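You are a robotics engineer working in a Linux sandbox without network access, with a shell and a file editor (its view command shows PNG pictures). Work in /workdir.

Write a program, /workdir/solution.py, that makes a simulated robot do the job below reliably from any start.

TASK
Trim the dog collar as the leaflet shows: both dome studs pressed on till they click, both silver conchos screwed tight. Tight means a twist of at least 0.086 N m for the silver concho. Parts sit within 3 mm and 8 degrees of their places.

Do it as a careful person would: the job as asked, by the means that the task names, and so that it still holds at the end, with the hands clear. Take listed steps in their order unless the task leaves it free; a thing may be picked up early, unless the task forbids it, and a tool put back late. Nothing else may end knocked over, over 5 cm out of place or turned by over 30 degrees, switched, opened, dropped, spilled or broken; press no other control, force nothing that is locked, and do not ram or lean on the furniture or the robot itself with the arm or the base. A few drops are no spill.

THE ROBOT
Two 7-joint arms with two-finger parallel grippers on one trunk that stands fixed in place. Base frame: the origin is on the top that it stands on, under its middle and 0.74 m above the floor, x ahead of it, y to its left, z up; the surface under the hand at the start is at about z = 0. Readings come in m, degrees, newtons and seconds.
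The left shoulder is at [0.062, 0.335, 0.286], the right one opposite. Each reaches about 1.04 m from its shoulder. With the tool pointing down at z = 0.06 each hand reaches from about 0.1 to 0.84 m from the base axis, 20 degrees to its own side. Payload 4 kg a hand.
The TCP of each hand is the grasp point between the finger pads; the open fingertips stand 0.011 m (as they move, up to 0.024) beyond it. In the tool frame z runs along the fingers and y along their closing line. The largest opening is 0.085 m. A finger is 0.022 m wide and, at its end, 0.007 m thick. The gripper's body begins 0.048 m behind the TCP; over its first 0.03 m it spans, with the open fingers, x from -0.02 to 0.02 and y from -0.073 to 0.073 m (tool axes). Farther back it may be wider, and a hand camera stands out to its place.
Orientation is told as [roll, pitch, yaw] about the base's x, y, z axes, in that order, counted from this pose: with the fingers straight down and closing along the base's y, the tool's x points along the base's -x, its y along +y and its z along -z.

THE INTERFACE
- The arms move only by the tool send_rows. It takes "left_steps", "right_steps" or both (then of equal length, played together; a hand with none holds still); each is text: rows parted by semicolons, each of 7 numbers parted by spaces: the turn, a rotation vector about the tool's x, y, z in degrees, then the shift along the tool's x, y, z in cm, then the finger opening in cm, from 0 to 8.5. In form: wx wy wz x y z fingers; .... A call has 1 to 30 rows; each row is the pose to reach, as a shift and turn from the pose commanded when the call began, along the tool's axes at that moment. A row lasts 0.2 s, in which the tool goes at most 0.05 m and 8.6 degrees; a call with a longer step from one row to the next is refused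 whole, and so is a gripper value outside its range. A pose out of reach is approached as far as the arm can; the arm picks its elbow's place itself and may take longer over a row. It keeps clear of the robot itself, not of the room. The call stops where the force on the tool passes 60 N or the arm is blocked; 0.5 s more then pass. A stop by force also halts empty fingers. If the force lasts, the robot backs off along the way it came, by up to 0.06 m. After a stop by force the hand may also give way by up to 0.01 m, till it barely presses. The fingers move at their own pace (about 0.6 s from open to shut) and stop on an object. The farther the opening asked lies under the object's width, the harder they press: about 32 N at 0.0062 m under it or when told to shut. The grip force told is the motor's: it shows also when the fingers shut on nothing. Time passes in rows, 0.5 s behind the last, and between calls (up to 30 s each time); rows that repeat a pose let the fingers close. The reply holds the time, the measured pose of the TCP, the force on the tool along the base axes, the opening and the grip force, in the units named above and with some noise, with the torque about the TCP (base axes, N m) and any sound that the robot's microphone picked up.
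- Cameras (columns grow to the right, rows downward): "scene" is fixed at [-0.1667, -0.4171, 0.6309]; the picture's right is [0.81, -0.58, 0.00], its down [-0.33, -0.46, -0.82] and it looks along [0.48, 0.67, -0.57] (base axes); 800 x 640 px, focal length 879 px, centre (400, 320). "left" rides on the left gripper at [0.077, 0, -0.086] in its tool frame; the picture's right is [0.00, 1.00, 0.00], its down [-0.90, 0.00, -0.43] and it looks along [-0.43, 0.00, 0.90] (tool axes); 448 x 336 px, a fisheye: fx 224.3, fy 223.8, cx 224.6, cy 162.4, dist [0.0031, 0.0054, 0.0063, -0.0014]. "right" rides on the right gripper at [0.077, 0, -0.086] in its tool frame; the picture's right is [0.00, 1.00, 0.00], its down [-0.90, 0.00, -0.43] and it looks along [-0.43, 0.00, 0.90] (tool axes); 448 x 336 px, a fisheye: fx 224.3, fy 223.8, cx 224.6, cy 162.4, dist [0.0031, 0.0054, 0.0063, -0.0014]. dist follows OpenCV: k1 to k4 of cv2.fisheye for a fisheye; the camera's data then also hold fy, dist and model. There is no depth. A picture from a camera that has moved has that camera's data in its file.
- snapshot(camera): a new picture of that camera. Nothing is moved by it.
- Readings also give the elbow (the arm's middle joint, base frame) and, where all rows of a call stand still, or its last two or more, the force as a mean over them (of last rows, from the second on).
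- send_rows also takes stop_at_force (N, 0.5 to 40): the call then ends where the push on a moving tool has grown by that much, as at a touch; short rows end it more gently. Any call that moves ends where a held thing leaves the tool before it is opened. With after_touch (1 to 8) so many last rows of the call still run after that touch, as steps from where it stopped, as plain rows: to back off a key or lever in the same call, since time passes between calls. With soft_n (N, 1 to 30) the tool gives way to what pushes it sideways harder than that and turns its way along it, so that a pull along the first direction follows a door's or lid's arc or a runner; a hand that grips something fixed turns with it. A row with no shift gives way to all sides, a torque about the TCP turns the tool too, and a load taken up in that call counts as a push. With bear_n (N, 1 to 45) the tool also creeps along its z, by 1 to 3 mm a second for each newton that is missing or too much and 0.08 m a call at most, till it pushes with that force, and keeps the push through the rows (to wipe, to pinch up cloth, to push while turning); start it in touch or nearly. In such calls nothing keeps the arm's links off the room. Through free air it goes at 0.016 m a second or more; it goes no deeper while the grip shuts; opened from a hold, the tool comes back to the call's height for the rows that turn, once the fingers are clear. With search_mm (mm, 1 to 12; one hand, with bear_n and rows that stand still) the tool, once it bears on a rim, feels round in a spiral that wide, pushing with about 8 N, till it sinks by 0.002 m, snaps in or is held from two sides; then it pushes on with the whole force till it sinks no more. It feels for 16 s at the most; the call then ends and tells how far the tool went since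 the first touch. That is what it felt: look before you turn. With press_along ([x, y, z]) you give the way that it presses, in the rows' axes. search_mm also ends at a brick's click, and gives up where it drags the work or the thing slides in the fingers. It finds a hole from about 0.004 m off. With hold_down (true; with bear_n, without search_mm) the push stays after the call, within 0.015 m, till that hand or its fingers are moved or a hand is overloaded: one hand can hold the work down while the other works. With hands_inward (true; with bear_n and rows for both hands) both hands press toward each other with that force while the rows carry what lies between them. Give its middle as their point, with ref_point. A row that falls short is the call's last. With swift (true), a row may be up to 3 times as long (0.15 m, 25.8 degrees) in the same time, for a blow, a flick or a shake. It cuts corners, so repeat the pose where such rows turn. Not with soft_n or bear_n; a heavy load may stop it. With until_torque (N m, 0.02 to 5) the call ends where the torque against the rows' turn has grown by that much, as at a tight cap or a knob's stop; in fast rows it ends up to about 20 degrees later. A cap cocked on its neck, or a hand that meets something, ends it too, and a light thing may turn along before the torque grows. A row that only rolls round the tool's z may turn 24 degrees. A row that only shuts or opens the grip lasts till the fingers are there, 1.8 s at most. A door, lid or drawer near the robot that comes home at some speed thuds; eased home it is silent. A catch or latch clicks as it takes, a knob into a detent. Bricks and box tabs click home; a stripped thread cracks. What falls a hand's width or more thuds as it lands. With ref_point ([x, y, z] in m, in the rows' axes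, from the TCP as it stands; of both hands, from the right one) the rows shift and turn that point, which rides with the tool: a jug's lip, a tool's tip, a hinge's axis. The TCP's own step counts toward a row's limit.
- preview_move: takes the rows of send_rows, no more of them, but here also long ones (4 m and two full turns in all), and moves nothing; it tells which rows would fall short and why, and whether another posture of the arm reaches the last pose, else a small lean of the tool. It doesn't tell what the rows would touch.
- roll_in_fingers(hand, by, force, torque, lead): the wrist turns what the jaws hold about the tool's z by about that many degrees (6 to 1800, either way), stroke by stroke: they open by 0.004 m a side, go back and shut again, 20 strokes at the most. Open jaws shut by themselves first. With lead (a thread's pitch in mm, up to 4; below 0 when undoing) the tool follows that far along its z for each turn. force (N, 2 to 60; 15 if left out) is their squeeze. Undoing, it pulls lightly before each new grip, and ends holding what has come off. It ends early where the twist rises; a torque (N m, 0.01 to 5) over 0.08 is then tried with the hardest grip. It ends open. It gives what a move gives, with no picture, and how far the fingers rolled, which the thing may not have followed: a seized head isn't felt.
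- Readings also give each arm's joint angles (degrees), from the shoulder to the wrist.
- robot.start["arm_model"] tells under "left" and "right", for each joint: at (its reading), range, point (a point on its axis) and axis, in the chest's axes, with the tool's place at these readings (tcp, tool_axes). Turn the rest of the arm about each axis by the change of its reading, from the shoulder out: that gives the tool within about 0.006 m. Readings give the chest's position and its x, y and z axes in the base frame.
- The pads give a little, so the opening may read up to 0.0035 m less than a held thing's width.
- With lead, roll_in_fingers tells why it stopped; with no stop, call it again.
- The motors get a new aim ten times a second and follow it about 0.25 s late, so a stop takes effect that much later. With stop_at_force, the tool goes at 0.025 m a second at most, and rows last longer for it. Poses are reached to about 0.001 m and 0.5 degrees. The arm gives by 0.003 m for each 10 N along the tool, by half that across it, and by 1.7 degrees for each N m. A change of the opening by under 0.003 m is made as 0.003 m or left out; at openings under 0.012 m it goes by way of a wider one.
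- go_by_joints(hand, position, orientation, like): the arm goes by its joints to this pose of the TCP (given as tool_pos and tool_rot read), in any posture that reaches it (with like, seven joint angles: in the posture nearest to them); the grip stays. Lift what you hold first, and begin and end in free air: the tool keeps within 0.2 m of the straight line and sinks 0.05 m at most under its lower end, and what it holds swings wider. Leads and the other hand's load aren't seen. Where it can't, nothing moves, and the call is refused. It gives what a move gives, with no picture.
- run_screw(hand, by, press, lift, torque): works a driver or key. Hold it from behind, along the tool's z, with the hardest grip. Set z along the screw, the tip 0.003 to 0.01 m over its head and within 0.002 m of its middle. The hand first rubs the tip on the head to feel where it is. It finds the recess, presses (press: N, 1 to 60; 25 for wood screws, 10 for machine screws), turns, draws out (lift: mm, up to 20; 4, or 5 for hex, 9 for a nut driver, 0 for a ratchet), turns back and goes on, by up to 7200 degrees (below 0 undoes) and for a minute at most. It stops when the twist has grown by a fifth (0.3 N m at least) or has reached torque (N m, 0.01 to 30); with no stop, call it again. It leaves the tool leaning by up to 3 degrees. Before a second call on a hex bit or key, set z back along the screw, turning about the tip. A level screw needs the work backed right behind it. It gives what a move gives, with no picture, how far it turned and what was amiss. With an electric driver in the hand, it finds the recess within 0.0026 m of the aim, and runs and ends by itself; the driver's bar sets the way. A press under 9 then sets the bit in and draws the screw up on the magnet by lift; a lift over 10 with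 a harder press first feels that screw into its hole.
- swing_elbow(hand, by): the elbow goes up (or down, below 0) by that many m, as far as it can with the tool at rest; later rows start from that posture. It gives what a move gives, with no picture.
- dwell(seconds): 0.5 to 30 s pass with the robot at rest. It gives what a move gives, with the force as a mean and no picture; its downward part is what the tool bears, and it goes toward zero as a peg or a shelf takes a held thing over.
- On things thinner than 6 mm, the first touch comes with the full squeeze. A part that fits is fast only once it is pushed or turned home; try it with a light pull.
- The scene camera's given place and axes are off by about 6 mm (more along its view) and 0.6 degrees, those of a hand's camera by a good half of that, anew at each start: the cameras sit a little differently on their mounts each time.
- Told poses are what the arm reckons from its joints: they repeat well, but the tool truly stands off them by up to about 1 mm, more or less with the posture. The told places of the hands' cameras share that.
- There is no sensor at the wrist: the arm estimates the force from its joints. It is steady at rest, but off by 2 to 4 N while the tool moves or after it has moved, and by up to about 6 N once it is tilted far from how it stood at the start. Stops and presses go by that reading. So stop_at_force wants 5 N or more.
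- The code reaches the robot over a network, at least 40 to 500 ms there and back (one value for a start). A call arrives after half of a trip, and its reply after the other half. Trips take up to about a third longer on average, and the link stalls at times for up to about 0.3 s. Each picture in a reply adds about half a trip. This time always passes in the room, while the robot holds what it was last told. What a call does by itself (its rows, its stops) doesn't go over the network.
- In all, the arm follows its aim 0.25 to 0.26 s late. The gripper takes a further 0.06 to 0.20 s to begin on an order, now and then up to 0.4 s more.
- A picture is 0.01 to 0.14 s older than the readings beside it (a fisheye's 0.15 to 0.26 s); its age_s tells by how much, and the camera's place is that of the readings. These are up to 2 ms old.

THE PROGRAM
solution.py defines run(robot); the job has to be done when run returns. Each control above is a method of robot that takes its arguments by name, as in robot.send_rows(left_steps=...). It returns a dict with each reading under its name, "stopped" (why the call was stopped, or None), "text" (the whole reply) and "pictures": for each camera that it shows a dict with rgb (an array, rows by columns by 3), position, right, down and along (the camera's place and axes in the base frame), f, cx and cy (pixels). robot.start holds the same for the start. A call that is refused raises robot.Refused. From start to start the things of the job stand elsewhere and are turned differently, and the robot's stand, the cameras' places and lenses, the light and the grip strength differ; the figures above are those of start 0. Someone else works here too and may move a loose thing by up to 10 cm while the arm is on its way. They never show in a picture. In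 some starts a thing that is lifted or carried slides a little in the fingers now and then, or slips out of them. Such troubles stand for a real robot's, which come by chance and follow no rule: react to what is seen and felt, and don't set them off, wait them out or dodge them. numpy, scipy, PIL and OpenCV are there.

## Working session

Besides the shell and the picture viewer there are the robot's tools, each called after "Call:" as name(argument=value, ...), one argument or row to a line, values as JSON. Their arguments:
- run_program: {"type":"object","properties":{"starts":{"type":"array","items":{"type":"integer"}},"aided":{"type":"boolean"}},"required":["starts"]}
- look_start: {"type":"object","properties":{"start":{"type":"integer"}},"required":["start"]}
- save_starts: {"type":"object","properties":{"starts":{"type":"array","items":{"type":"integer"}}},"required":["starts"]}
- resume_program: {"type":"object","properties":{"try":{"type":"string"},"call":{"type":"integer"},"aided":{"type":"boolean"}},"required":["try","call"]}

Start 0 reads:
time_s: 0.0
left_tool_pos: [0.2453, 0.2852, 0.2607]
left_tool_rot: [0.0, 0.1, 0.1]
left_force: [0.0, 0.0, 0.0]
left_torque: [0.0, 0.0, 0.0]
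left_gripper_width: 0.0851
left_grip_force: 0.0
left_joint angles: [16.5, -13.4, 2.5, 126.9, 0.6, 66.6, 165.6]
left_elbow: [-0.032, 0.363, 0.6951]
right_tool_pos: [0.3753, 0.0211, 0.2736]
right_tool_rot: [-0.1, 0.0, 0.1]
right_force: [0.0, 0.0, 0.0]
right_torque: [0.0, 0.0, 0.0]
right_gripper_width: 0.0851
right_grip_force: 0.1
right_joint angles: [47.8, 23.9, -0.3, 82.3, 0.2, 73.9, 132.0]
right_elbow: [0.1779, -0.208, 0.6708]
chest position: [-0.0001, 0.0, 0.2858]
chest axes: [[1.0, 0.0004, 0.0], [-0.0004, 1.0, 0.0], [0.0, 0.0, 1.0]]
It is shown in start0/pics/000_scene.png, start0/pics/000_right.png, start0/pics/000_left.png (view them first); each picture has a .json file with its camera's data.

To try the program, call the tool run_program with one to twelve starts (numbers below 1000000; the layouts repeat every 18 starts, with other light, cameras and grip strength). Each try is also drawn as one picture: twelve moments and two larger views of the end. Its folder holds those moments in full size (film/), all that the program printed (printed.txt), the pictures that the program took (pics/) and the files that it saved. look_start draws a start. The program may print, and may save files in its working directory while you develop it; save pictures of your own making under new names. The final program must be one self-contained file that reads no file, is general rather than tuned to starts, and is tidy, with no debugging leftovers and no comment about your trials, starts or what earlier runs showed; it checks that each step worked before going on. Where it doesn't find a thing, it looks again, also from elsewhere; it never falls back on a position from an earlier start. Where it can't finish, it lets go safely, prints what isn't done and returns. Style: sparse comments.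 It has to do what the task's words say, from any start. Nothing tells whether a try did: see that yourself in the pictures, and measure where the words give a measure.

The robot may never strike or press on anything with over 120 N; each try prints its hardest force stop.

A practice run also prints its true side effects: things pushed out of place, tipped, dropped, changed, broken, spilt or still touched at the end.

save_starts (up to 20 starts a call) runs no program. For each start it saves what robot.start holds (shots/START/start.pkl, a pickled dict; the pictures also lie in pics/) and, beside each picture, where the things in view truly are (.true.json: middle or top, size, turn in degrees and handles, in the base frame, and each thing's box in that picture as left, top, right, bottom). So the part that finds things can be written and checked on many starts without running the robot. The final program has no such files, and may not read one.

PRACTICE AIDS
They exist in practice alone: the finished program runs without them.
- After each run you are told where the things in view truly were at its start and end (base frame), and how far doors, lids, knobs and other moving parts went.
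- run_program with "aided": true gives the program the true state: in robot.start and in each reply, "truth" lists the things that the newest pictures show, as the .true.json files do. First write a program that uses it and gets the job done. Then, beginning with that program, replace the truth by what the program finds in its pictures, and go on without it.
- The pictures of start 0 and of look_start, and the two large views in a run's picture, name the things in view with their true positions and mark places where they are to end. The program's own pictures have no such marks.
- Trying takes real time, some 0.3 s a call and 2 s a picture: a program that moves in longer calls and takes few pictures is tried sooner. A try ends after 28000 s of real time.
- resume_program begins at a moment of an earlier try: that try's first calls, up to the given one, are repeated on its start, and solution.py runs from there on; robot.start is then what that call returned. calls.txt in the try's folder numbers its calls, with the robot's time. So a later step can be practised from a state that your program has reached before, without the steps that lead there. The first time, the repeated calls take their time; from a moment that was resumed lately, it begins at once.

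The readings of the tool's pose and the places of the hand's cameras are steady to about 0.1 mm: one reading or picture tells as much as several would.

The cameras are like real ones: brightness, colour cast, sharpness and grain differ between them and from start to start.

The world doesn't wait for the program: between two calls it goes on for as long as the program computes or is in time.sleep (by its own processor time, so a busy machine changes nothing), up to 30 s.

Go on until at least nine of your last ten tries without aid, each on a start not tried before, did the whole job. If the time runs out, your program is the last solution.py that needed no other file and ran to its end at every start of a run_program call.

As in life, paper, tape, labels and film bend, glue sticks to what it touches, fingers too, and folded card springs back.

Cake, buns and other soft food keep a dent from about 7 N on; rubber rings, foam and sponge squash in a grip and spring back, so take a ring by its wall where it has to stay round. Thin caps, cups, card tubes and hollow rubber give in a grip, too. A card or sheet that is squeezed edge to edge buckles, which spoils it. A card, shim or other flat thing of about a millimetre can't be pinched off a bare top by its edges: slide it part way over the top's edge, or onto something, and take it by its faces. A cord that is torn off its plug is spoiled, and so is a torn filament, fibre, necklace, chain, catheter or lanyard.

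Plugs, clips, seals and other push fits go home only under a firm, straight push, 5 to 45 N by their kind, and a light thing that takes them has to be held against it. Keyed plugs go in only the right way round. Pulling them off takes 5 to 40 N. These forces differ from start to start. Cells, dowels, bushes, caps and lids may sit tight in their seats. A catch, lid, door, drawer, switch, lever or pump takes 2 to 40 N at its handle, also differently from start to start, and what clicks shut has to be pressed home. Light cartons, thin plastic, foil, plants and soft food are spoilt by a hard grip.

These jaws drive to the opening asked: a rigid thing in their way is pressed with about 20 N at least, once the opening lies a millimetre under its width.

```bash
cd /workdir; ls -laR . | head -60; for f in start0/pics/*.json; do echo $f; cat $f; echo; done; nproc; free -g; python3 -c "import cv2, numpy, scipy; print(cv2.__version__, numpy.__version__, scipy.__version__)"; pip list 2>/dev/null
```

```text
.:
total 16
drwxr-xr-x  4 agent agent 4096 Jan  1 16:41 .
drwxr-xr-x 22 root  root  4096 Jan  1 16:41 ..
drwxr-xr-x  2 agent agent 4096 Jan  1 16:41 pics
drwxr-xr-x  3 agent agent 4096 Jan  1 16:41 start0

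./pics:
total 8
drwxr-xr-x 2 agent agent 4096 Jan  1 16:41 .
drwxr-xr-x 4 agent agent 4096 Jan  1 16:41 ..

./start0:
total 12
drwxr-xr-x 3 agent agent 4096 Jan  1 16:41 .
drwxr-xr-x 4 agent agent 4096 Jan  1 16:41 ..
drwxr-xr-x 2 agent agent 4096 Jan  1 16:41 pics

./start0/pics:
total 1192
drwxr-xr-x 2 agent agent   4096 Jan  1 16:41 .
drwxr-xr-x 3 agent agent   4096 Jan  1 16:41 ..
-rw-r--r-- 1 agent agent    273 Jan  1  1970 000_left.json
-rw-r--r-- 1 agent agent 238391 Jan  1  1970 000_left.png
-rw-r--r-- 1 agent agent    270 Jan  1  1970 000_right.json
-rw-r--r-- 1 agent agent 228841 Jan  1  1970 000_right.png
-rw-r--r-- 1 agent agent    197 Jan  1  1970 000_scene.json
-rw-r--r-- 1 agent agent 727268 Jan  1  1970 000_scene.png
start0/pics/000_left.json
{"position": [0.1686, 0.2843, 0.3462], "right": [-0.0014, 1.0, -0.0014], "down": [0.9036, 0.0019, 0.4284], "along": [0.4284, -0.0006, -0.9036], "f": 224.3, "cx": 224.6, "cy": 162.4, "fy": 223.8, "dist": [0.0031, 0.0054, 0.0063, -0.0014], "model": "fisheye", "age_s": 0.172}
start0/pics/000_right.json
{"position": [0.2978, 0.021, 0.3593], "right": [-0.0014, 1.0, -0.0021], "down": [0.903, 0.0022, 0.4297], "along": [0.4297, -0.0013, -0.903], "f": 224.3, "cx": 224.6, "cy": 162.4, "fy": 223.8, "dist": [0.0031, 0.0054, 0.0063, -0.0014], "model": "fisheye", "age_s": 0.202}
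start0/pics/000_scene.json
{"position": [-0.1667, -0.4171, 0.6309], "right": [0.8125, -0.583, 0.0], "down": [-0.33, -0.4599, -0.8243], "along": [0.4806, 0.6698, -0.5661], "f": 879.2, "cx": 400.0, "cy": 320.0, "age_s": 0.054}
2
               total        used        free      shared  buff/cache   available
Mem:               3           0           3           0           0           3
Swap:              0           0           0
4.12.0 2.3.5 1.16.1
```

View /workdir/start0/pics/000_scene.png

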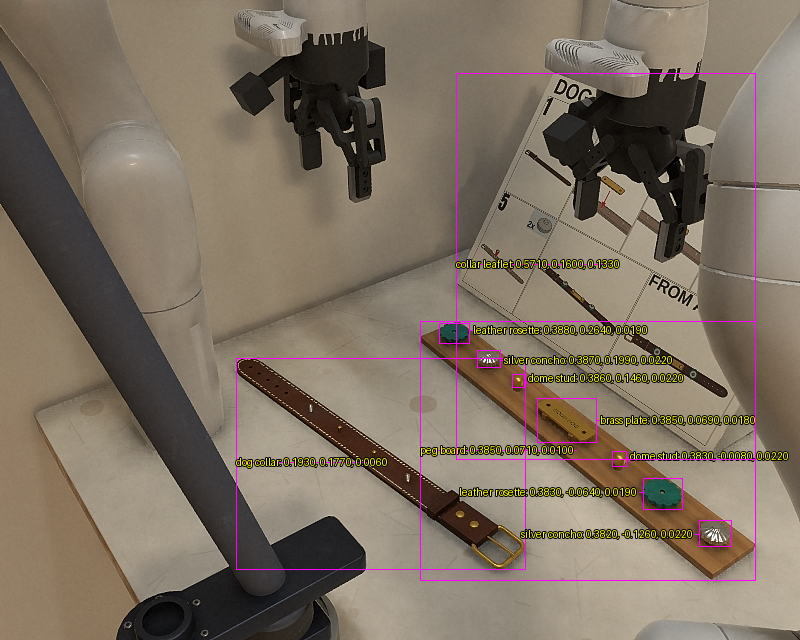

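View /workdir/start0/pics/000_right.png

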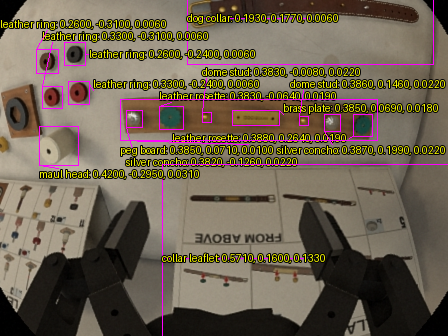

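View /workdir/start0/pics/000_left.png

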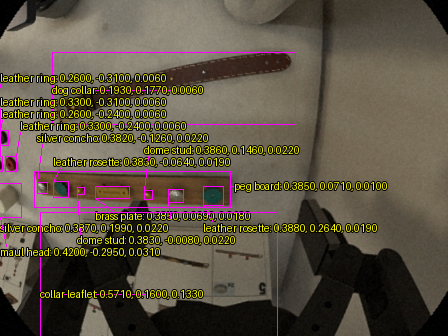

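Call:
save_starts(
  starts=[0,1,2,3,4,5,6,7,8,9,10,11,12,13,14,15,16,17],
)

```text
shots/0: start.pkl, pics/000_scene.true.json, pics/000_right.true.json, pics/000_left.true.json
shots/1: start.pkl, pics/000_scene.true.json, pics/000_right.true.json, pics/000_left.true.json
shots/2: start.pkl, pics/000_scene.true.json, pics/000_right.true.json, pics/000_left.true.json
shots/3: start.pkl, pics/000_scene.true.json, pics/000_right.true.json, pics/000_left.true.json
shots/4: start.pkl, pics/000_scene.true.json, pics/000_right.true.json, pics/000_left.true.json
shots/5: start.pkl, pics/000_scene.true.json, pics/000_right.true.json, pics/000_left.true.json
shots/6: start.pkl, pics/000_scene.true.json, pics/000_right.true.json, pics/000_left.true.json
shots/7: start.pkl, pics/000_scene.true.json, pics/000_right.true.json, pics/000_left.true.json
shots/8: start.pkl, pics/000_scene.true.json, pics/000_right.true.json, pics/000_left.true.json
shots/9: start.pkl, pics/000_scene.true.json, pics/000_right.true.json, pics/000_left.true.json
shots/10: start.pkl, pics/000_scene.true.json, pics/000_right.true.json, pics/000_left.true.json
shots/11: start.pkl, pics/000_scene.true.json, pics/000_right.true.json, pics/000_left.true.json
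shots/12: start.pkl, pics/000_scene.true.json, pics/000_right.true.json, pics/000_left.true.json
shots/13: start.pkl, pics/000_scene.true.json, pics/000_right.true.json, pics/000_left.true.json
shots/14: start.pkl, pics/000_scene.true.json, pics/000_right.true.json, pics/000_left.true.json
shots/15: start.pkl, pics/000_scene.true.json, pics/000_right.true.json, pics/000_left.true.json
shots/16: start.pkl, pics/000_scene.true.json, pics/000_right.true.json, pics/000_left.true.json
shots/17: start.pkl, pics/000_scene.true.json, pics/000_right.true.json, pics/000_left.true.json
```

```bash
cd /workdir; ls -R shots/0; cat shots/0/pics/000_scene.true.json; echo; cat shots/0/pics/000_right.true.json; python3 -c "
import pickle
d=pickle.load(open('shots/0/start.pkl','rb'))
for k,v in d.items():
    if k=='pictures':
        for c,p in v.items(): print(c,{a:(b if a!='rgb' else b.shape) for a,b in p.items()})
    else: print(k,repr(v))
"
```

```text
shots/0:
pics
start.pkl

shots/0/pics:
000_left.json
000_left.png
000_left.true.json
000_right.json
000_right.png
000_right.true.json
000_scene.json
000_scene.png
000_scene.true.json
{"time_s": 0.0, "things": [{"name": "dog collar", "centre": [0.193, 0.177, 0.006], "size": [0.425, 0.046, 0.014], "yaw": 99.0, "tilt": 0, "foot_top_z": [-0.001, 0.013], "box": [236, 358, 525, 569]}, {"name": "brass plate", "centre": [0.385, 0.069, 0.018], "size": [0.072, 0.022, 0.002], "yaw": -91.0, "tilt": 0, "foot_top_z": [0.017, 0.02], "box": [537, 398, 596, 442]}, {"name": "leather rosette", "centre": [0.388, 0.264, 0.019], "size": [0.036, 0.036, 0.004], "yaw": -91.0, "tilt": 0, "foot_top_z": [0.017, 0.021], "box": [439, 323, 469, 343]}, {"name": "leather rosette", "centre": [0.383, -0.064, 0.019], "size": [0.036, 0.036, 0.004], "yaw": -91.0, "tilt":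 0, "foot_top_z": [0.017, 0.021], "box": [643, 478, 682, 509]}, {"name": "silver concho", "centre": [0.387, 0.199, 0.022], "size": [0.023, 0.023, 0.011], "yaw": 89.0, "tilt": 0, "foot_top_z": [0.017, 0.028], "box": [477, 350, 500, 367]}, {"name": "dome stud", "centre": [0.386, 0.146, 0.022], "size": [0.013, 0.013, 0.01], "yaw": 89.0, "tilt": 0, "foot_top_z": [0.017, 0.027], "box": [512, 374, 524, 387]}, {"name": "silver concho", "centre": [0.382, -0.126, 0.022], "size": [0.023, 0.023, 0.011], "yaw": 89.0, "tilt": 0, "foot_top_z": [0.017, 0.028], "box": [699, 520, 731, 546]}, {"name": "dome stud", "centre": [0.383, -0.008, 0.022], "size": [0.013, 0.013, 0.01], "yaw": 89.0, "tilt": 0, "foot_top_z": [0.017, 0.027], "box": [612, 451, 626, 466]}, {"name": "peg board", "centre": [0.385, 0.071, 0.01], "size": [0.445, 0.06, 0.02], "yaw": -91.0, "tilt": 0, "foot_top_z": [0.0, 0.02], "box": [420, 321, 755, 580]}, {"name": "collar leaflet", "centre": [0.571, 0.16, 0.133], "size": [0.42, 0.193, 0.265], "yaw": -90.0, "tilt": 0, "foot_top_z": [0.0, 0.265], "box": [456, 73, 755, 459]}, {"name": "leather ring", "centre": [0.33, -0.24, 0.006], "size": [0.036, 0.036, 0.011], "yaw": -90.0, "tilt": 0, "foot_top_z": [0.0, 0.011]}, {"name": "leather ring", "centre": [0.26, -0.24, 0.006], "size": [0.031, 0.031, 0.011], "yaw": -90.0, "tilt": 0, "foot_top_z": [0.0, 0.011]}, {"name": "maul head", "centre": [0.42, -0.295, 0.031], "size": [0.054, 0.054, 0.062], "yaw": -90.0, "tilt": 0, "foot_top_z": [0.0, 0.062]}, {"name": "leather ring", "centre": [0.33, -0.31, 0.006], "size": [0.036, 0.036, 0.011], "yaw": -90.0, "tilt": 0, "foot_top_z": [0.0, 0.011]}, {"name": "leather ring", "centre": [0.26, -0.31, 0.006], "size": [0.034, 0.034, 0.011], "yaw": -90.0, "tilt": 0, "foot_top_z": [0.0, 0.011]}]}
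{"time_s": 0.0, "things": [{"name": "dog collar", "centre": [0.193, 0.177, 0.006], "size": [0.425, 0.046, 0.014], "yaw": 99.0, "tilt": 0, "foot_top_z": [-0.001, 0.013], "box": [187, -30, 433, 64]}, {"name": "brass plate", "centre": [0.385, 0.069, 0.018], "size": [0.072, 0.022, 0.002], "yaw": -91.0, "tilt": 0, "foot_top_z": [0.017, 0.02], "box": [232, 110, 279, 125]}, {"name": "leather rosette", "centre": [0.388, 0.264, 0.019], "size": [0.036, 0.036, 0.004], "yaw": -91.0, "tilt": 0, "foot_top_z": [0.017, 0.021], "box": [353, 114, 372, 136]}, {"name": "leather rosette", "centre": [0.383, -0.064, 0.019], "size": [0.036, 0.036, 0.004], "yaw": -91.0, "tilt": 0, "foot_top_z": [0.017, 0.021], "box": [159, 106, 183, 129]}, {"name": "silver concho", "centre": [0.387, 0.199, 0.022], "size": [0.023, 0.023, 0.011], "yaw": 89.0, "tilt": 0, "foot_top_z": [0.017, 0.028], "box": [324, 114, 340, 131]}, {"name": "dome stud", "centre": [0.386, 0.146, 0.022], "size": [0.013, 0.013, 0.01], "yaw": 89.0, "tilt": 0, "foot_top_z": [0.017, 0.027], "box": [299, 116, 308, 125]}, {"name": "silver concho", "centre": [0.382, -0.126, 0.022], "size": [0.023, 0.023, 0.011], "yaw": 89.0, "tilt": 0, "foot_top_z": [0.017, 0.028], "box": [126, 110, 142, 127]}, {"name": "dome stud", "centre": [0.383, -0.008, 0.022], "size": [0.013, 0.013, 0.01], "yaw": 89.0, "tilt": 0, "foot_top_z": [0.017, 0.027], "box": [202, 112, 211, 122]}, {"name": "peg board", "centre": [0.385, 0.071, 0.01], "size": [0.445, 0.06, 0.02], "yaw": -91.0, "tilt": 0, "foot_top_z": [0.0, 0.02], "box": [120, 99, 377, 140]}, {"name": "collar leaflet", "centre": [0.571, 0.16, 0.133], "size": [0.42, 0.193, 0.265], "yaw": -90.0, "tilt": 0, "foot_top_z": [0.0, 0.265], "box": [162, 164, 448, 353]}, {"name": "leather ring", "centre": [0.33, -0.24, 0.006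], "size": [0.036, 0.036, 0.011], "yaw": -90.0, "tilt": 0, "foot_top_z": [0.0, 0.011], "box": [68, 81, 89, 104]}, {"name": "leather ring", "centre": [0.26, -0.24, 0.006], "size": [0.031, 0.031, 0.011], "yaw": -90.0, "tilt": 0, "foot_top_z": [0.0, 0.011], "box": [64, 42, 85, 65]}, {"name": "maul head", "centre": [0.42, -0.295, 0.031], "size": [0.054, 0.054, 0.062], "yaw": -90.0, "tilt": 0, "foot_top_z": [0.0, 0.062], "box": [39, 126, 78, 165]}, {"name": "leather ring", "centre": [0.33, -0.31, 0.006], "size": [0.036, 0.036, 0.011], "yaw": -90.0, "tilt": 0, "foot_top_z": [0.0, 0.011], "box": [42, 86, 62, 108]}, {"name": "leather ring", "centre": [0.26, -0.31, 0.006], "size": [0.034, 0.034, 0.011], "yaw": -90.0, "tilt": 0, "foot_top_z": [0.0, 0.011], "box": [36, 49, 58, 73]}]}stopped None
text 'time_s: 0.0\nleft_tool_pos: [0.2453, 0.2852, 0.2607]\nleft_tool_rot: [0.0, 0.1, 0.1]\nleft_force: [0.0, 0.0, 0.0]\nleft_torque: [0.0, 0.0, 0.0]\nleft_gripper_width: 0.0851\nleft_grip_force: 0.0\nleft_joint angles: [16.5, -13.4, 2.5, 126.9, 0.6, 66.6, 165.6]\nleft_elbow: [-0.032, 0.363, 0.6951]\nright_tool_pos: [0.3753, 0.0211, 0.2736]\nright_tool_rot: [-0.1, 0.0, 0.1]\nright_force: [0.0, 0.0, 0.0]\nright_torque: [0.0, 0.0, 0.0]\nright_gripper_width: 0.0851\nright_grip_force: 0.1\nright_joint angles: [47.8, 23.9, -0.3, 82.3, 0.2, 73.9, 132.0]\nright_elbow: [0.1779, -0.208, 0.6708]\nchest position: [-0.0001, 0.0, 0.2858]\nchest axes: [[1.0, 0.0004, 0.0], [-0.0004, 1.0, 0.0], [0.0, 0.0, 1.0]]'
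time_s 0.0
left_tool_pos [0.2453, 0.2852, 0.2607]
left_tool_rot [0.0, 0.1, 0.1]
left_force [0.0, 0.0, 0.0]
left_torque [0.0, 0.0, 0.0]
left_gripper_width 0.0851
left_grip_force 0.0
left_joint angles [16.5, -13.4, 2.5, 126.9, 0.6, 66.6, 165.6]
left_elbow [-0.032, 0.363, 0.6951]
right_tool_pos [0.3753, 0.0211, 0.2736]
right_tool_rot [-0.1, 0.0, 0.1]
right_force [0.0, 0.0, 0.0]
right_torque [0.0, 0.0, 0.0]
right_gripper_width 0.0851
right_grip_force 0.1
right_joint angles [47.8, 23.9, -0.3, 82.3, 0.2, 73.9, 132.0]
right_elbow [0.1779, -0.208, 0.6708]
chest position [-0.0001, 0.0, 0.2858]
chest axes [[1.0, 0.0004, 0.0], [-0.0004, 1.0, 0.0], [0.0, 0.0, 1.0]]
scene {'position': array([-0.1667, -0.4171,  0.6309]), 'right': array([ 0.8125, -0.583 ,  0.    ]), 'down': array([-0.33  , -0.4599, -0.8243]), 'along': array([ 0.4806,  0.6698, -0.5661]), 'f': 879.2, 'cx': 400.0, 'cy': 320.0, 'age_s': 0.054, 'rgb': (640, 800, 3)}
right {'position': array([0.2978, 0.021 , 0.3593]), 'right': array([-0.0014,  1.    , -0.0021]), 'down': array([0.903 , 0.0022, 0.4297]), 'along': array([ 0.4297, -0.0013, -0.903 ]), 'f': 224.3, 'cx': 224.6, 'cy': 162.4, 'fy': 223.8, 'dist': array([ 0.0031,  0.0054,  0.0063, -0.0014]), 'model': 'fisheye', 'age_s': 0.202, 'rgb': (336, 448, 3)}
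left {'position': array([0.1686, 0.2843, 0.3462]), 'right': array([-0.0014,  1.    , -0.0014]), 'down': array([0.9036, 0.0019, 0.4284]), 'along': array([ 4.284e-01, -6.000e-04, -9.036e-01]), 'f': 224.3, 'cx': 224.6, 'cy': 162.4, 'fy': 223.8, 'dist': array([ 0.0031,  0.0054,  0.0063, -0.0014]), 'model': 'fisheye', 'age_s': 0.172, 'rgb': (336, 448, 3)}
arm_model {'left': {'at': [16.48, -13.44, 2.49, 126.88, 0.6, 66.63, 165.65], 'range': [[-175.0, 175.0], [-126.0, 126.0], [-175.0, 175.0], [2.0, 145.0], [-175.0, 175.0], [-117.0, 117.0], [-175.0, 175.0]], 'point': [[0.06, 0.33, -0.1283], [0.0615, 0.3352, 0.0], [0.0165, 0.3551, 0.2047], [-0.032, 0.3628, 0.4093], [0.1518, 0.3094, 0.3265], [0.2459, 0.2852, 0.2843], [0.2456, 0.285, 0.1168]], 'axis': [[0.0, 0.0, -1.0], [0.2837, 0.9589, 0.0], [-0.2228, 0.0659, 0.9726], [0.2428, 0.97, -0.0101], [0.889, -0.2267, -0.398], [0.2469, 0.9691, -0.0006], [-0.0014, -0.0002, -1.0]], 'slides': [False, False, False, False, False, False, False], 'tcp': [0.2454, 0.285, -0.0252], 'tool_axes': [[-1.0, -0.0011, 0.0014], [-0.0011, 1.0, -0.0002], [-0.0014, -0.0002, -1.0]]}, 'right': {'at': [47.76, 23.86, -0.29, 82.33, 0.17, 73.86, 132.0], 'range': [[-175.0, 175.0], [-126.0, 126.0], [-175.0, 175.0], [2.0, 145.0], [-175.0, 175.0], [-117.0, 117.0], [-175.0, 175.0]], 'point': [[0.06, -0.33, -0.1283], [0.064, -0.3336, 0.0], [0.1259, -0.2749, 0.1924], [0.1784, -0.2076, 0.3848], [0.3075, -0.0545, 0.3267], [0.3753, 0.0213, 0.2972], [0.3752, 0.0212, 0.1297]], 'axis': [[0.0, 0.0, 1.0], [-0.7403, 0.6723, 0.0], [-0.272, -0.2995, -0.9145], [-0.7433, 0.6689, 0.002], [-0.642, -0.7142, 0.2788], [-0.7439, 0.6683, -0.0008], [0.0, 0.0012, 1.0]], 'slides': [False, False, False, False, False, False, False], 'tcp': [0.3752, 0.021, -0.0123], 'tool_axes': [[-1.0, -0.0011, 0.0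], [-0.0011, 1.0, -0.0012], [0.0, -0.0012, -1.0]]}}
```

```bash
cd /workdir; mkdir -p dev; python3 -c "
import pickle,cv2,numpy as np
for cam,sc,nc in (('scene',0.6,3),('right',1,3),('left',1,3)):
  for part in range(2):
    ims=[]
    for s in range(part*9,part*9+9):
        d=pickle.load(open(f'shots/{s}/start.pkl','rb'))
        im=d['pictures'][cam]['rgb'][:,:,::-1].copy()
        im=cv2.resize(im,None,fx=sc,fy=sc,interpolation=cv2.INTER_AREA)
        cv2.putText(im,str(s),(5,25),0,0.8,(0,255,255),2)
        ims.append(im)
    cv2.imwrite(f'dev/m_{cam}{part}.png',np.vstack([np.hstack(ims[i:i+3]) for i in range(0,9,3)]))
"
```

```text
(no output)
```

View /workdir/dev/m_scene0.png

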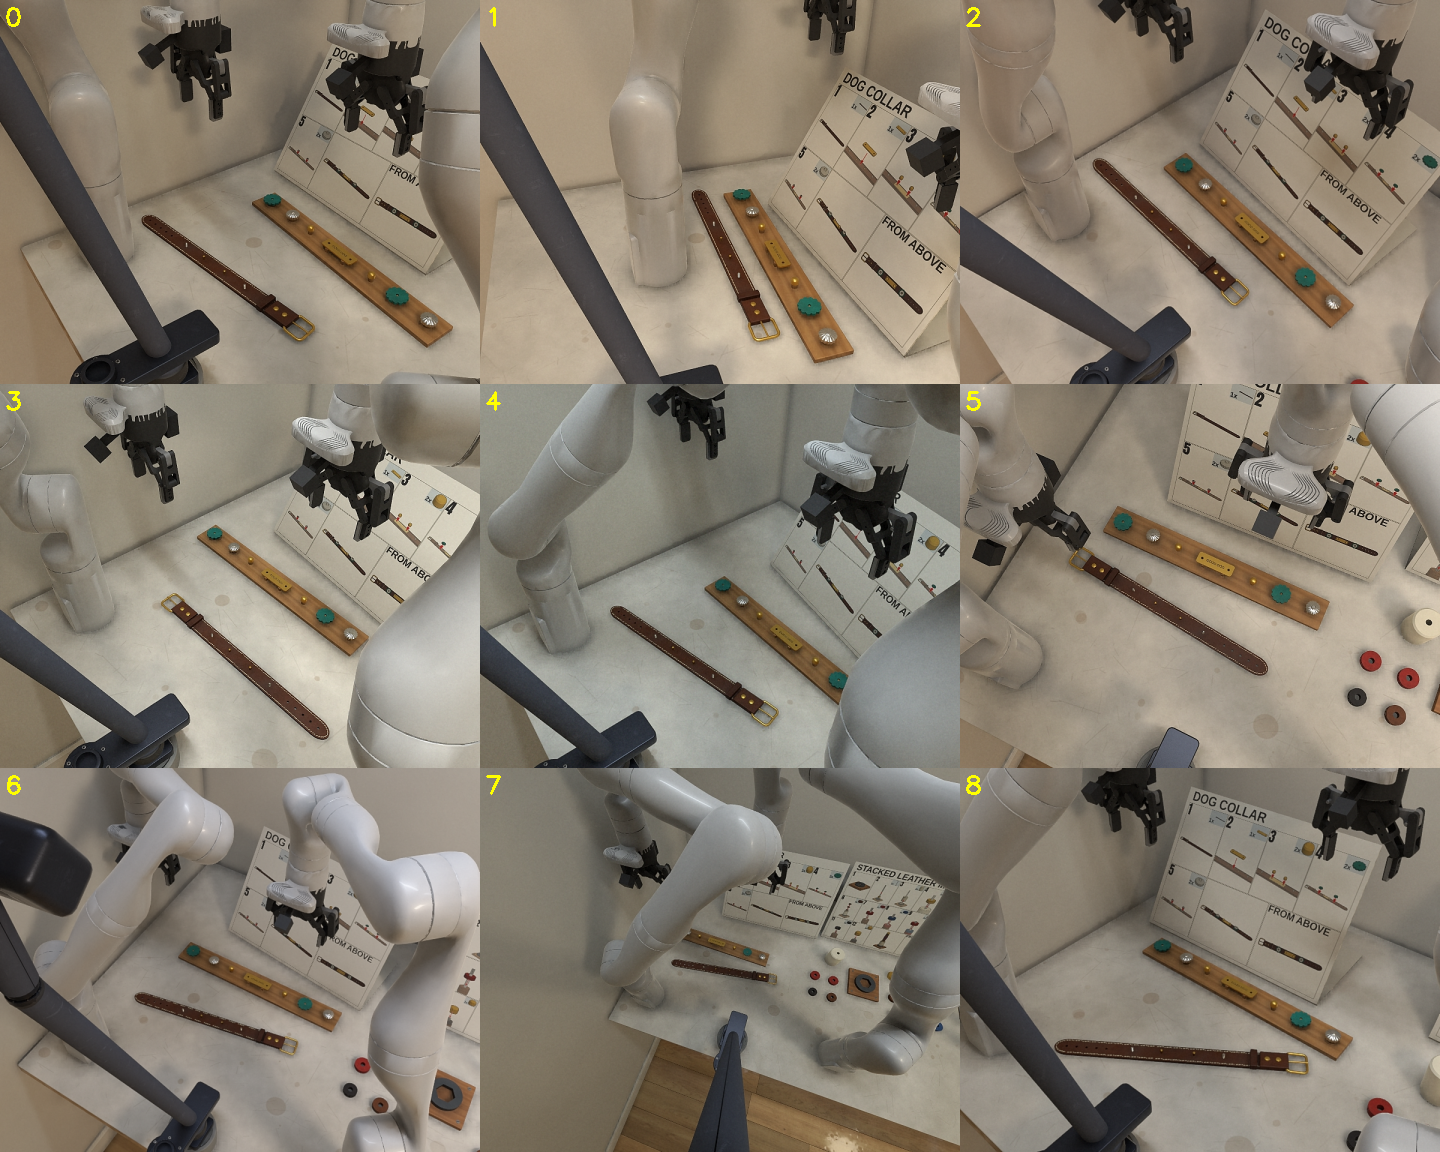

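View /workdir/dev/m_scene1.png

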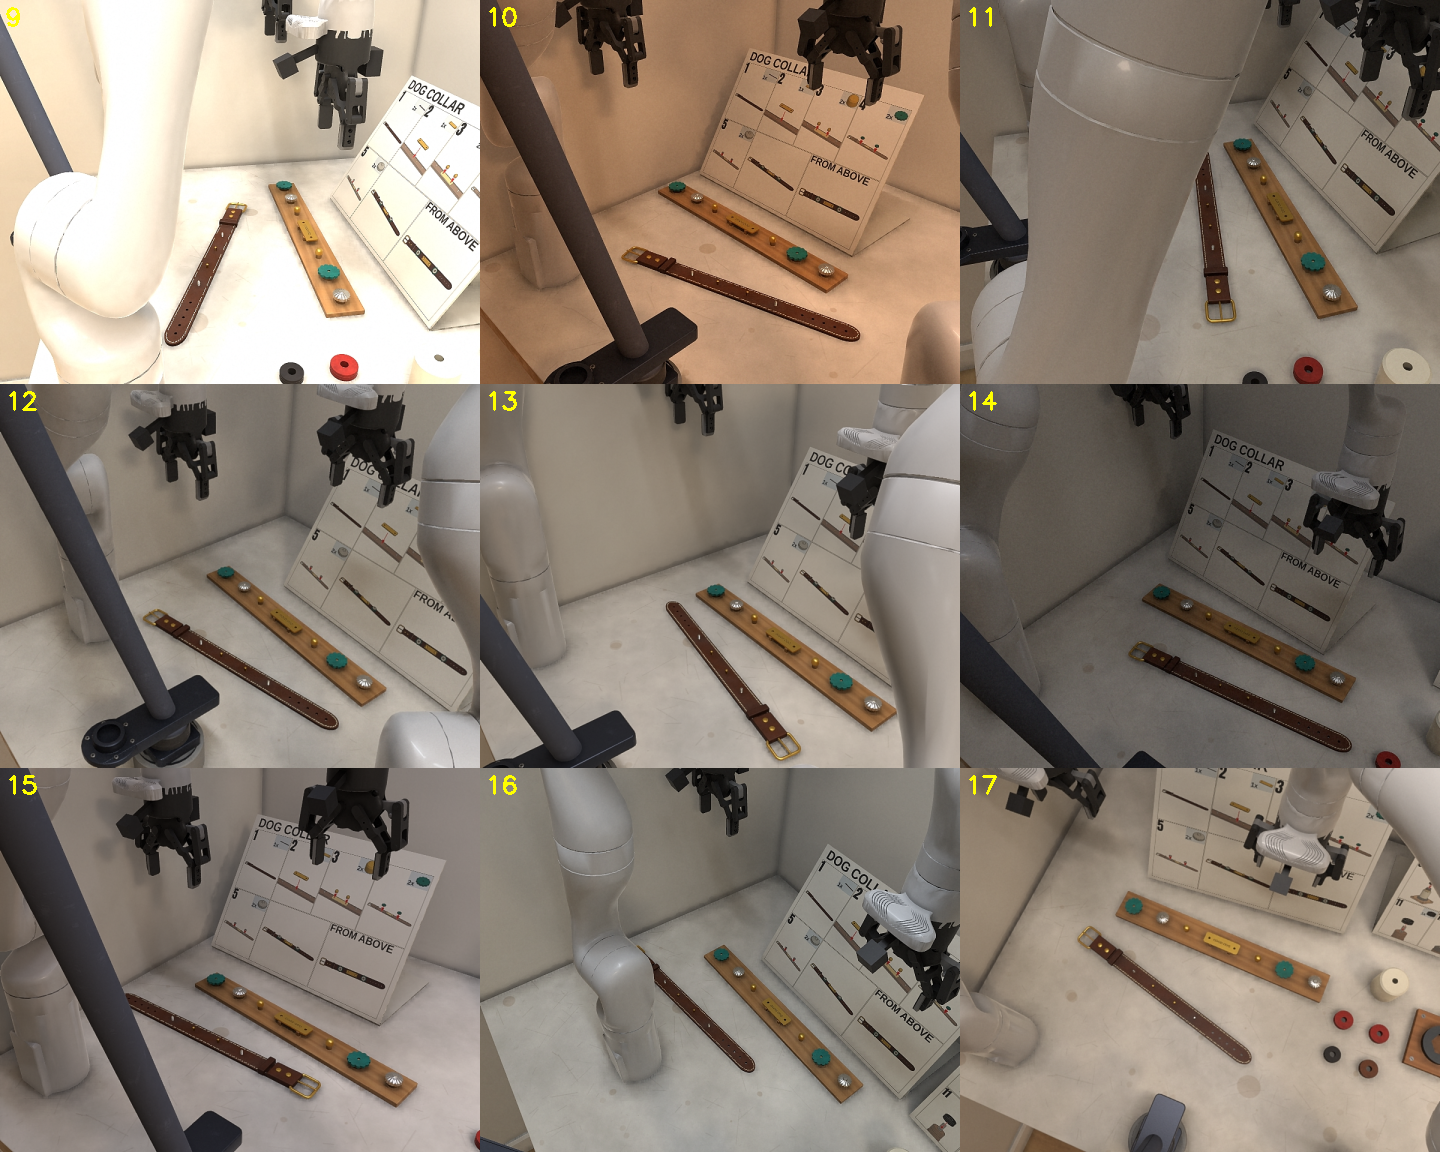

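View /workdir/dev/m_right0.png

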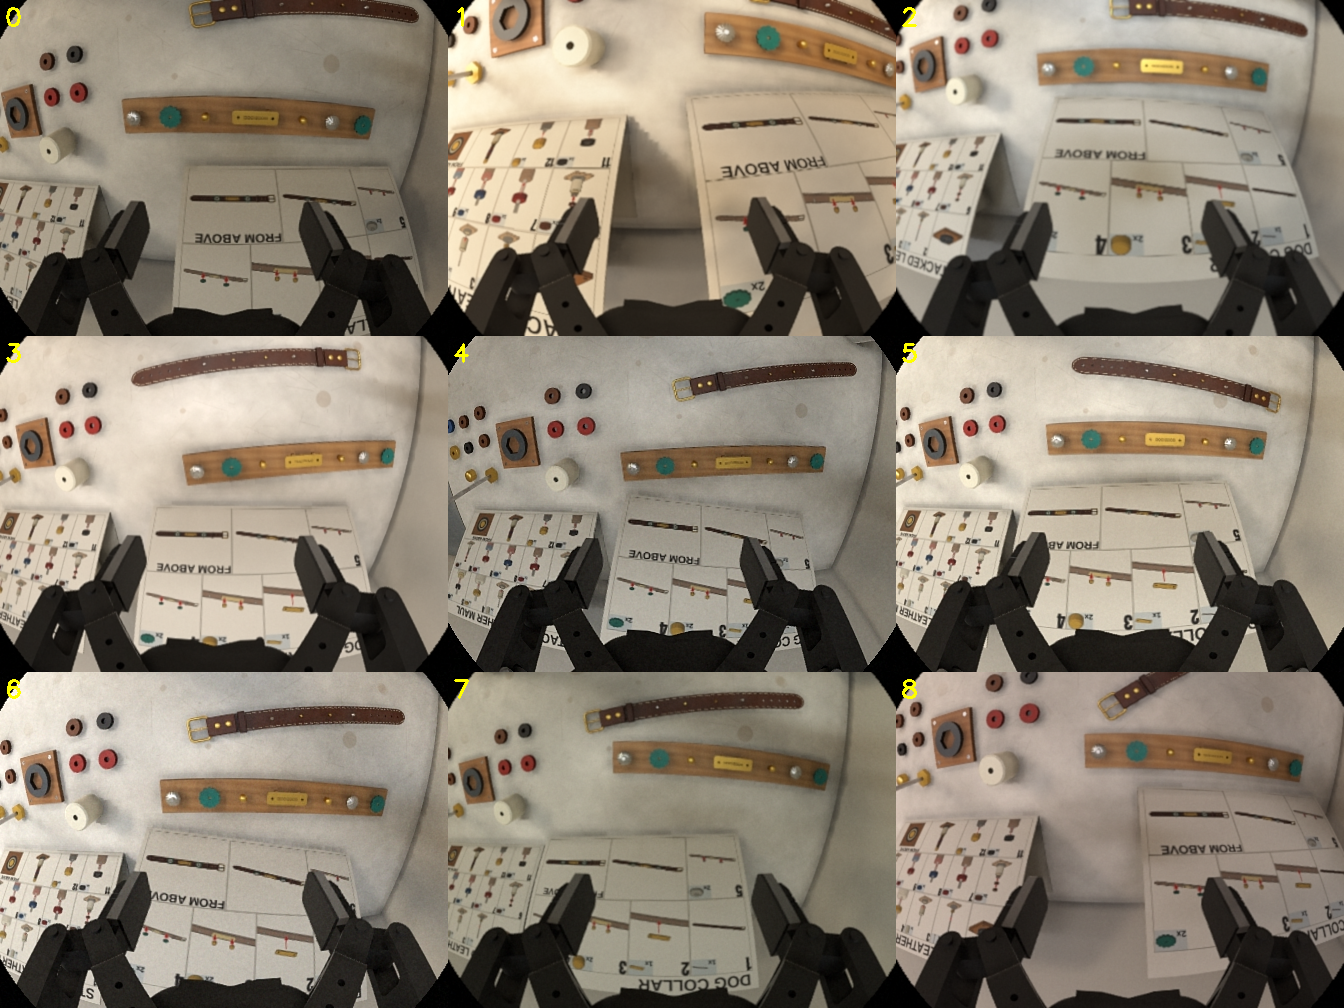

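```bash
cd /workdir; python3 -c "
import pickle,json
for s in range(18):
    d=pickle.load(open(f'shots/{s}/start.pkl','rb'))
    t=json.load(open(f'shots/{s}/pics/000_right.true.json'))['things']
    print(s,'L',d['left_tool_pos'],d['left_tool_rot'],'R',d['right_tool_pos'],d['right_tool_rot'])
    print('   ',' | '.join(f\"{x['name'].split()[-1]} {x['centre'][0]:.3f},{x['centre'][1]:.3f},{x['centre'][2]:.3f} {x['yaw']:.0f}\" for x in t if x['name'] not in ('leather ring','maul head')))
"
```

```text
0 L [0.2453, 0.2852, 0.2607] [0.0, 0.1, 0.1] R [0.3753, 0.0211, 0.2736] [-0.1, 0.0, 0.1]
    collar 0.193,0.177,0.006 99 | plate 0.385,0.069,0.018 -91 | rosette 0.388,0.264,0.019 -91 | rosette 0.383,-0.064,0.019 -91 | concho 0.387,0.199,0.022 89 | stud 0.386,0.146,0.022 89 | concho 0.382,-0.126,0.022 89 | stud 0.383,-0.008,0.022 89 | board 0.385,0.071,0.010 -91 | leaflet 0.571,0.160,0.133 -90
1 L [0.4065, 0.4777, 0.3173] [0.1, -0.1, 0.0] R [0.375, 0.026, 0.2375] [0.0, 0.0, 0.1]
    collar 0.180,0.339,0.006 90 | plate 0.257,0.290,0.018 -90 | rosette 0.257,0.485,0.019 -90 | rosette 0.256,0.157,0.019 -90 | concho 0.257,0.420,0.022 90 | stud 0.257,0.367,0.022 90 | concho 0.256,0.095,0.022 90 | stud 0.256,0.213,0.022 90 | leaflet 0.421,0.263,0.133 -84 | leaflet 0.469,-0.250,0.133 -90 | board 0.257,0.293,0.010 -90
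2 L [0.3111, 0.3387, 0.2775] [0.0, 0.0, 0.0] R [0.3763, 0.0087, 0.3243] [0.1, -0.1, 0.0]
    collar 0.192,0.200,0.006 92 | plate 0.305,0.078,0.018 -90 | rosette 0.305,0.273,0.019 -90 | rosette 0.305,-0.055,0.019 -90 | concho 0.305,0.208,0.022 90 | stud 0.305,0.155,0.022 90 | concho 0.305,-0.117,0.022 90 | stud 0.305,0.001,0.022 90 | leaflet 0.462,0.093,0.133 -92 | board 0.305,0.080,0.010 -90
3 L [0.2264, 0.3002, 0.2683] [0.0, 0.0, 0.0] R [0.3758, 0.0128, 0.3139] [0.0, 0.0, 0.0]
    collar 0.229,0.060,0.006 -83 | plate 0.406,0.159,0.018 -84 | rosette 0.385,0.353,0.019 -84 | rosette 0.421,0.027,0.019 -84 | concho 0.392,0.289,0.022 96 | stud 0.398,0.236,0.022 96 | concho 0.428,-0.034,0.022 96 | stud 0.415,0.083,0.022 96 | leaflet 0.602,0.078,0.133 -91 | board 0.406,0.162,0.010 -84
4 L [0.4131, 0.3527, 0.3058] [0.1, 0.0, -0.1] R [0.3687, -0.0717, 0.337] [0.0, 0.0, 0.1]
    collar 0.221,0.136,0.006 104 | plate 0.405,0.047,0.018 -87 | rosette 0.393,0.242,0.019 -87 | rosette 0.413,-0.085,0.019 -87 | concho 0.397,0.177,0.022 93 | stud 0.400,0.124,0.022 93 | concho 0.417,-0.147,0.022 93 | stud 0.410,-0.029,0.022 93 | leaflet 0.602,0.026,0.133 -98 | board 0.405,0.050,0.010 -87
5 L [0.2322, 0.2955, 0.2504] [0.1, 0.1, 0.1] R [0.3761, 0.0059, 0.3275] [0.1, 0.0, 0.0]
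    collar 0.255,0.130,0.006 -96 | plate 0.371,0.086,0.018 -90 | rosette 0.372,0.281,0.019 -90 | rosette 0.371,-0.047,0.019 -90 | concho 0.372,0.216,0.022 90 | stud 0.371,0.163,0.022 90 | concho 0.371,-0.109,0.022 90 | stud 0.371,0.009,0.022 90 | leaflet 0.558,0.023,0.133 -88 | board 0.371,0.088,0.010 -90
6 L [0.4042, 0.3635, 0.25] [0.1, -0.1, 0.0] R [0.3747, -0.0303, 0.2974] [-0.1, 0.1, 0.1]
    collar 0.258,0.116,0.006 100 | plate 0.405,0.077,0.018 -90 | rosette 0.405,0.272,0.019 -90 | rosette 0.405,-0.056,0.019 -90 | concho 0.405,0.207,0.022 90 | stud 0.405,0.154,0.022 90 | concho 0.405,-0.118,0.022 90 | stud 0.405,0.000,0.022 90 | leaflet 0.589,0.017,0.133 -98 | board 0.405,0.080,0.010 -90
7 L [0.2971, 0.3505, 0.3087] [-0.1, 0.0, 0.0] R [0.3714, 0.0609, 0.3396] [0.1, 0.0, 0.0]
    collar 0.238,0.106,0.006 98 | plate 0.347,0.170,0.018 -93 | rosette 0.357,0.365,0.019 -93 | rosette 0.341,0.037,0.019 -93 | concho 0.353,0.300,0.022 87 | stud 0.351,0.247,0.022 87 | concho 0.338,-0.025,0.022 87 | stud 0.343,0.093,0.022 87 | leaflet 0.594,-0.012,0.133 -89 | board 0.347,0.172,0.010 -93
8 L [0.4183, 0.3471, 0.2408] [0.0, -0.1, 0.0] R [0.453, -0.0793, 0.3139] [0.0, -0.1, 0.1]
    collar 0.220,0.062,0.006 124 | plate 0.405,0.077,0.018 -90 | rosette 0.405,0.272,0.019 -90 | rosette 0.405,-0.056,0.019 -90 | concho 0.405,0.207,0.022 90 | stud 0.405,0.154,0.022 90 | concho 0.405,-0.118,0.022 90 | stud 0.405,0.000,0.022 90 | leaflet 0.562,0.159,0.133 -89 | board 0.405,0.080,0.010 -90
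9 L [0.3551, 0.2926, 0.3438] [0.0, -0.1, 0.0] R [0.3758, -0.015, 0.2467] [0.0, 0.0, 0.0]
    collar 0.191,0.037,0.006 -112 | plate 0.376,0.077,0.018 -92 | rosette 0.382,0.272,0.019 -92 | rosette 0.373,-0.056,0.019 -92 | concho 0.380,0.207,0.022 88 | stud 0.379,0.154,0.022 88 | concho 0.371,-0.118,0.022 88 | stud 0.374,0.000,0.022 88 | leaflet 0.571,0.018,0.133 -90 | board 0.376,0.080,0.010 -92
10 L [0.2045, 0.3159, 0.3148] [0.0, 0.0, 0.1] R [0.3764, 0.0083, 0.3251] [0.0, 0.0, 0.0]
    collar 0.237,0.083,0.006 -73 | plate 0.376,0.191,0.018 -91 | rosette 0.379,0.386,0.019 -91 | rosette 0.374,0.058,0.019 -91 | concho 0.378,0.321,0.022 89 | stud 0.377,0.268,0.022 89 | concho 0.373,-0.004,0.022 89 | stud 0.375,0.114,0.022 89 | leaflet 0.559,0.205,0.133 -92 | board 0.376,0.194,0.010 -91
11 L [0.4651, 0.2822, 0.2639] [0.1, -0.1, 0.1] R [0.4461, -0.1101, 0.3133] [0.0, 0.0, 0.0]
    collar 0.289,0.070,0.006 79 | plate 0.408,0.054,0.018 -90 | rosette 0.407,0.249,0.019 -90 | rosette 0.408,-0.079,0.019 -90 | concho 0.408,0.184,0.022 90 | stud 0.408,0.131,0.022 90 | concho 0.408,-0.141,0.022 90 | stud 0.408,-0.023,0.022 90 | leaflet 0.585,0.145,0.133 -82 | board 0.408,0.056,0.010 -90 | leaflet 0.619,-0.450,0.133 -90
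12 L [0.241, 0.2888, 0.2547] [0.0, 0.0, 0.0] R [0.3754, 0.0236, 0.307] [0.0, 0.0, 0.0]
    collar 0.190,0.097,0.006 -79 | plate 0.332,0.110,0.018 -93 | rosette 0.341,0.305,0.019 -93 | rosette 0.325,-0.023,0.019 -93 | concho 0.338,0.240,0.022 87 | stud 0.336,0.187,0.022 87 | concho 0.322,-0.085,0.022 87 | stud 0.328,0.033,0.022 87 | leaflet 0.501,-0.006,0.133 -94 | board 0.332,0.113,0.010 -93
13 L [0.4107, 0.3561, 0.3354] [0.0, 0.0, -0.1] R [0.4575, -0.0456, 0.2536] [0.1, -0.1, 0.0]
    collar 0.293,0.111,0.006 82 | plate 0.412,0.088,0.018 -88 | rosette 0.406,0.283,0.019 -88 | rosette 0.416,-0.045,0.019 -88 | concho 0.408,0.218,0.022 92 | stud 0.410,0.165,0.022 92 | concho 0.418,-0.107,0.022 92 | stud 0.415,0.011,0.022 92 | leaflet 0.584,0.081,0.133 -91 | board 0.412,0.090,0.010 -88
14 L [0.506, 0.3706, 0.32] [0.0, -0.1, 0.1] R [0.4554, -0.0614, 0.2426] [0.0, -0.1, 0.0]
    collar 0.291,0.026,0.006 -82 | plate 0.409,0.089,0.018 -87 | rosette 0.398,0.283,0.019 -87 | rosette 0.416,-0.044,0.019 -87 | concho 0.402,0.219,0.022 93 | stud 0.405,0.166,0.022 93 | concho 0.420,-0.106,0.022 93 | stud 0.413,0.012,0.022 93 | board 0.409,0.091,0.010 -87 | leaflet 0.582,0.145,0.133 -95 | leaflet 0.619,-0.450,0.133 -90
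15 L [0.3278, 0.323, 0.2474] [0.0, -0.1, 0.0] R [0.3751, 0.0319, 0.3197] [0.0, 0.0, 0.0]
    collar 0.264,0.201,0.006 92 | plate 0.371,0.099,0.018 -97 | rosette 0.394,0.293,0.019 -97 | rosette 0.355,-0.033,0.019 -97 | concho 0.386,0.228,0.022 83 | stud 0.380,0.176,0.022 83 | concho 0.348,-0.095,0.022 83 | stud 0.362,0.023,0.022 83 | board 0.371,0.102,0.010 -97 | leaflet 0.587,0.189,0.133 -95
16 L [0.3623, 0.5107, 0.3423] [-0.1, 0.1, 0.1] R [0.3705, 0.0678, 0.3248] [0.2, 0.0, -0.1]
    collar 0.205,0.396,0.006 -82 | plate 0.352,0.265,0.018 -87 | rosette 0.340,0.460,0.019 -87 | rosette 0.359,0.133,0.019 -87 | concho 0.344,0.395,0.022 93 | stud 0.347,0.342,0.022 93 | concho 0.363,0.071,0.022 93 | stud 0.356,0.188,0.022 93 | leaflet 0.521,0.204,0.133 -88 | board 0.351,0.268,0.010 -87 | leaflet 0.519,-0.250,0.133 -90
17 L [0.4324, 0.3287, 0.2581] [-0.1, 0.0, 0.0] R [0.4579, -0.043, 0.2503] [-0.1, 0.0, -0.1]
    collar 0.247,0.101,0.006 -106 | plate 0.383,0.031,0.018 -92 | rosette 0.390,0.226,0.019 -92 | rosette 0.378,-0.102,0.019 -92 | concho 0.387,0.161,0.022 88 | stud 0.386,0.108,0.022 88 | concho 0.376,-0.164,0.022 88 | stud 0.380,-0.046,0.022 88 | leaflet 0.578,0.029,0.133 -86 | board 0.383,0.034,0.010 -92
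```

```bash
cd /workdir; python3 -c "
import pickle,cv2,numpy as np
def g(s,cam): return pickle.load(open(f'shots/{s}/start.pkl','rb'))['pictures'][cam]['rgb'][:,:,::-1].copy()
im=g(15,'scene')[60:440,340:760]
cv2.imwrite('dev/a.png',cv2.resize(im,None,fx=3,fy=3,interpolation=cv2.INTER_CUBIC))
im=g(13,'scene')[320:640,290:720]
cv2.imwrite('dev/b.png',cv2.resize(im,None,fx=3,fy=3,interpolation=cv2.INTER_CUBIC))
"
```

```text
(no output)
```

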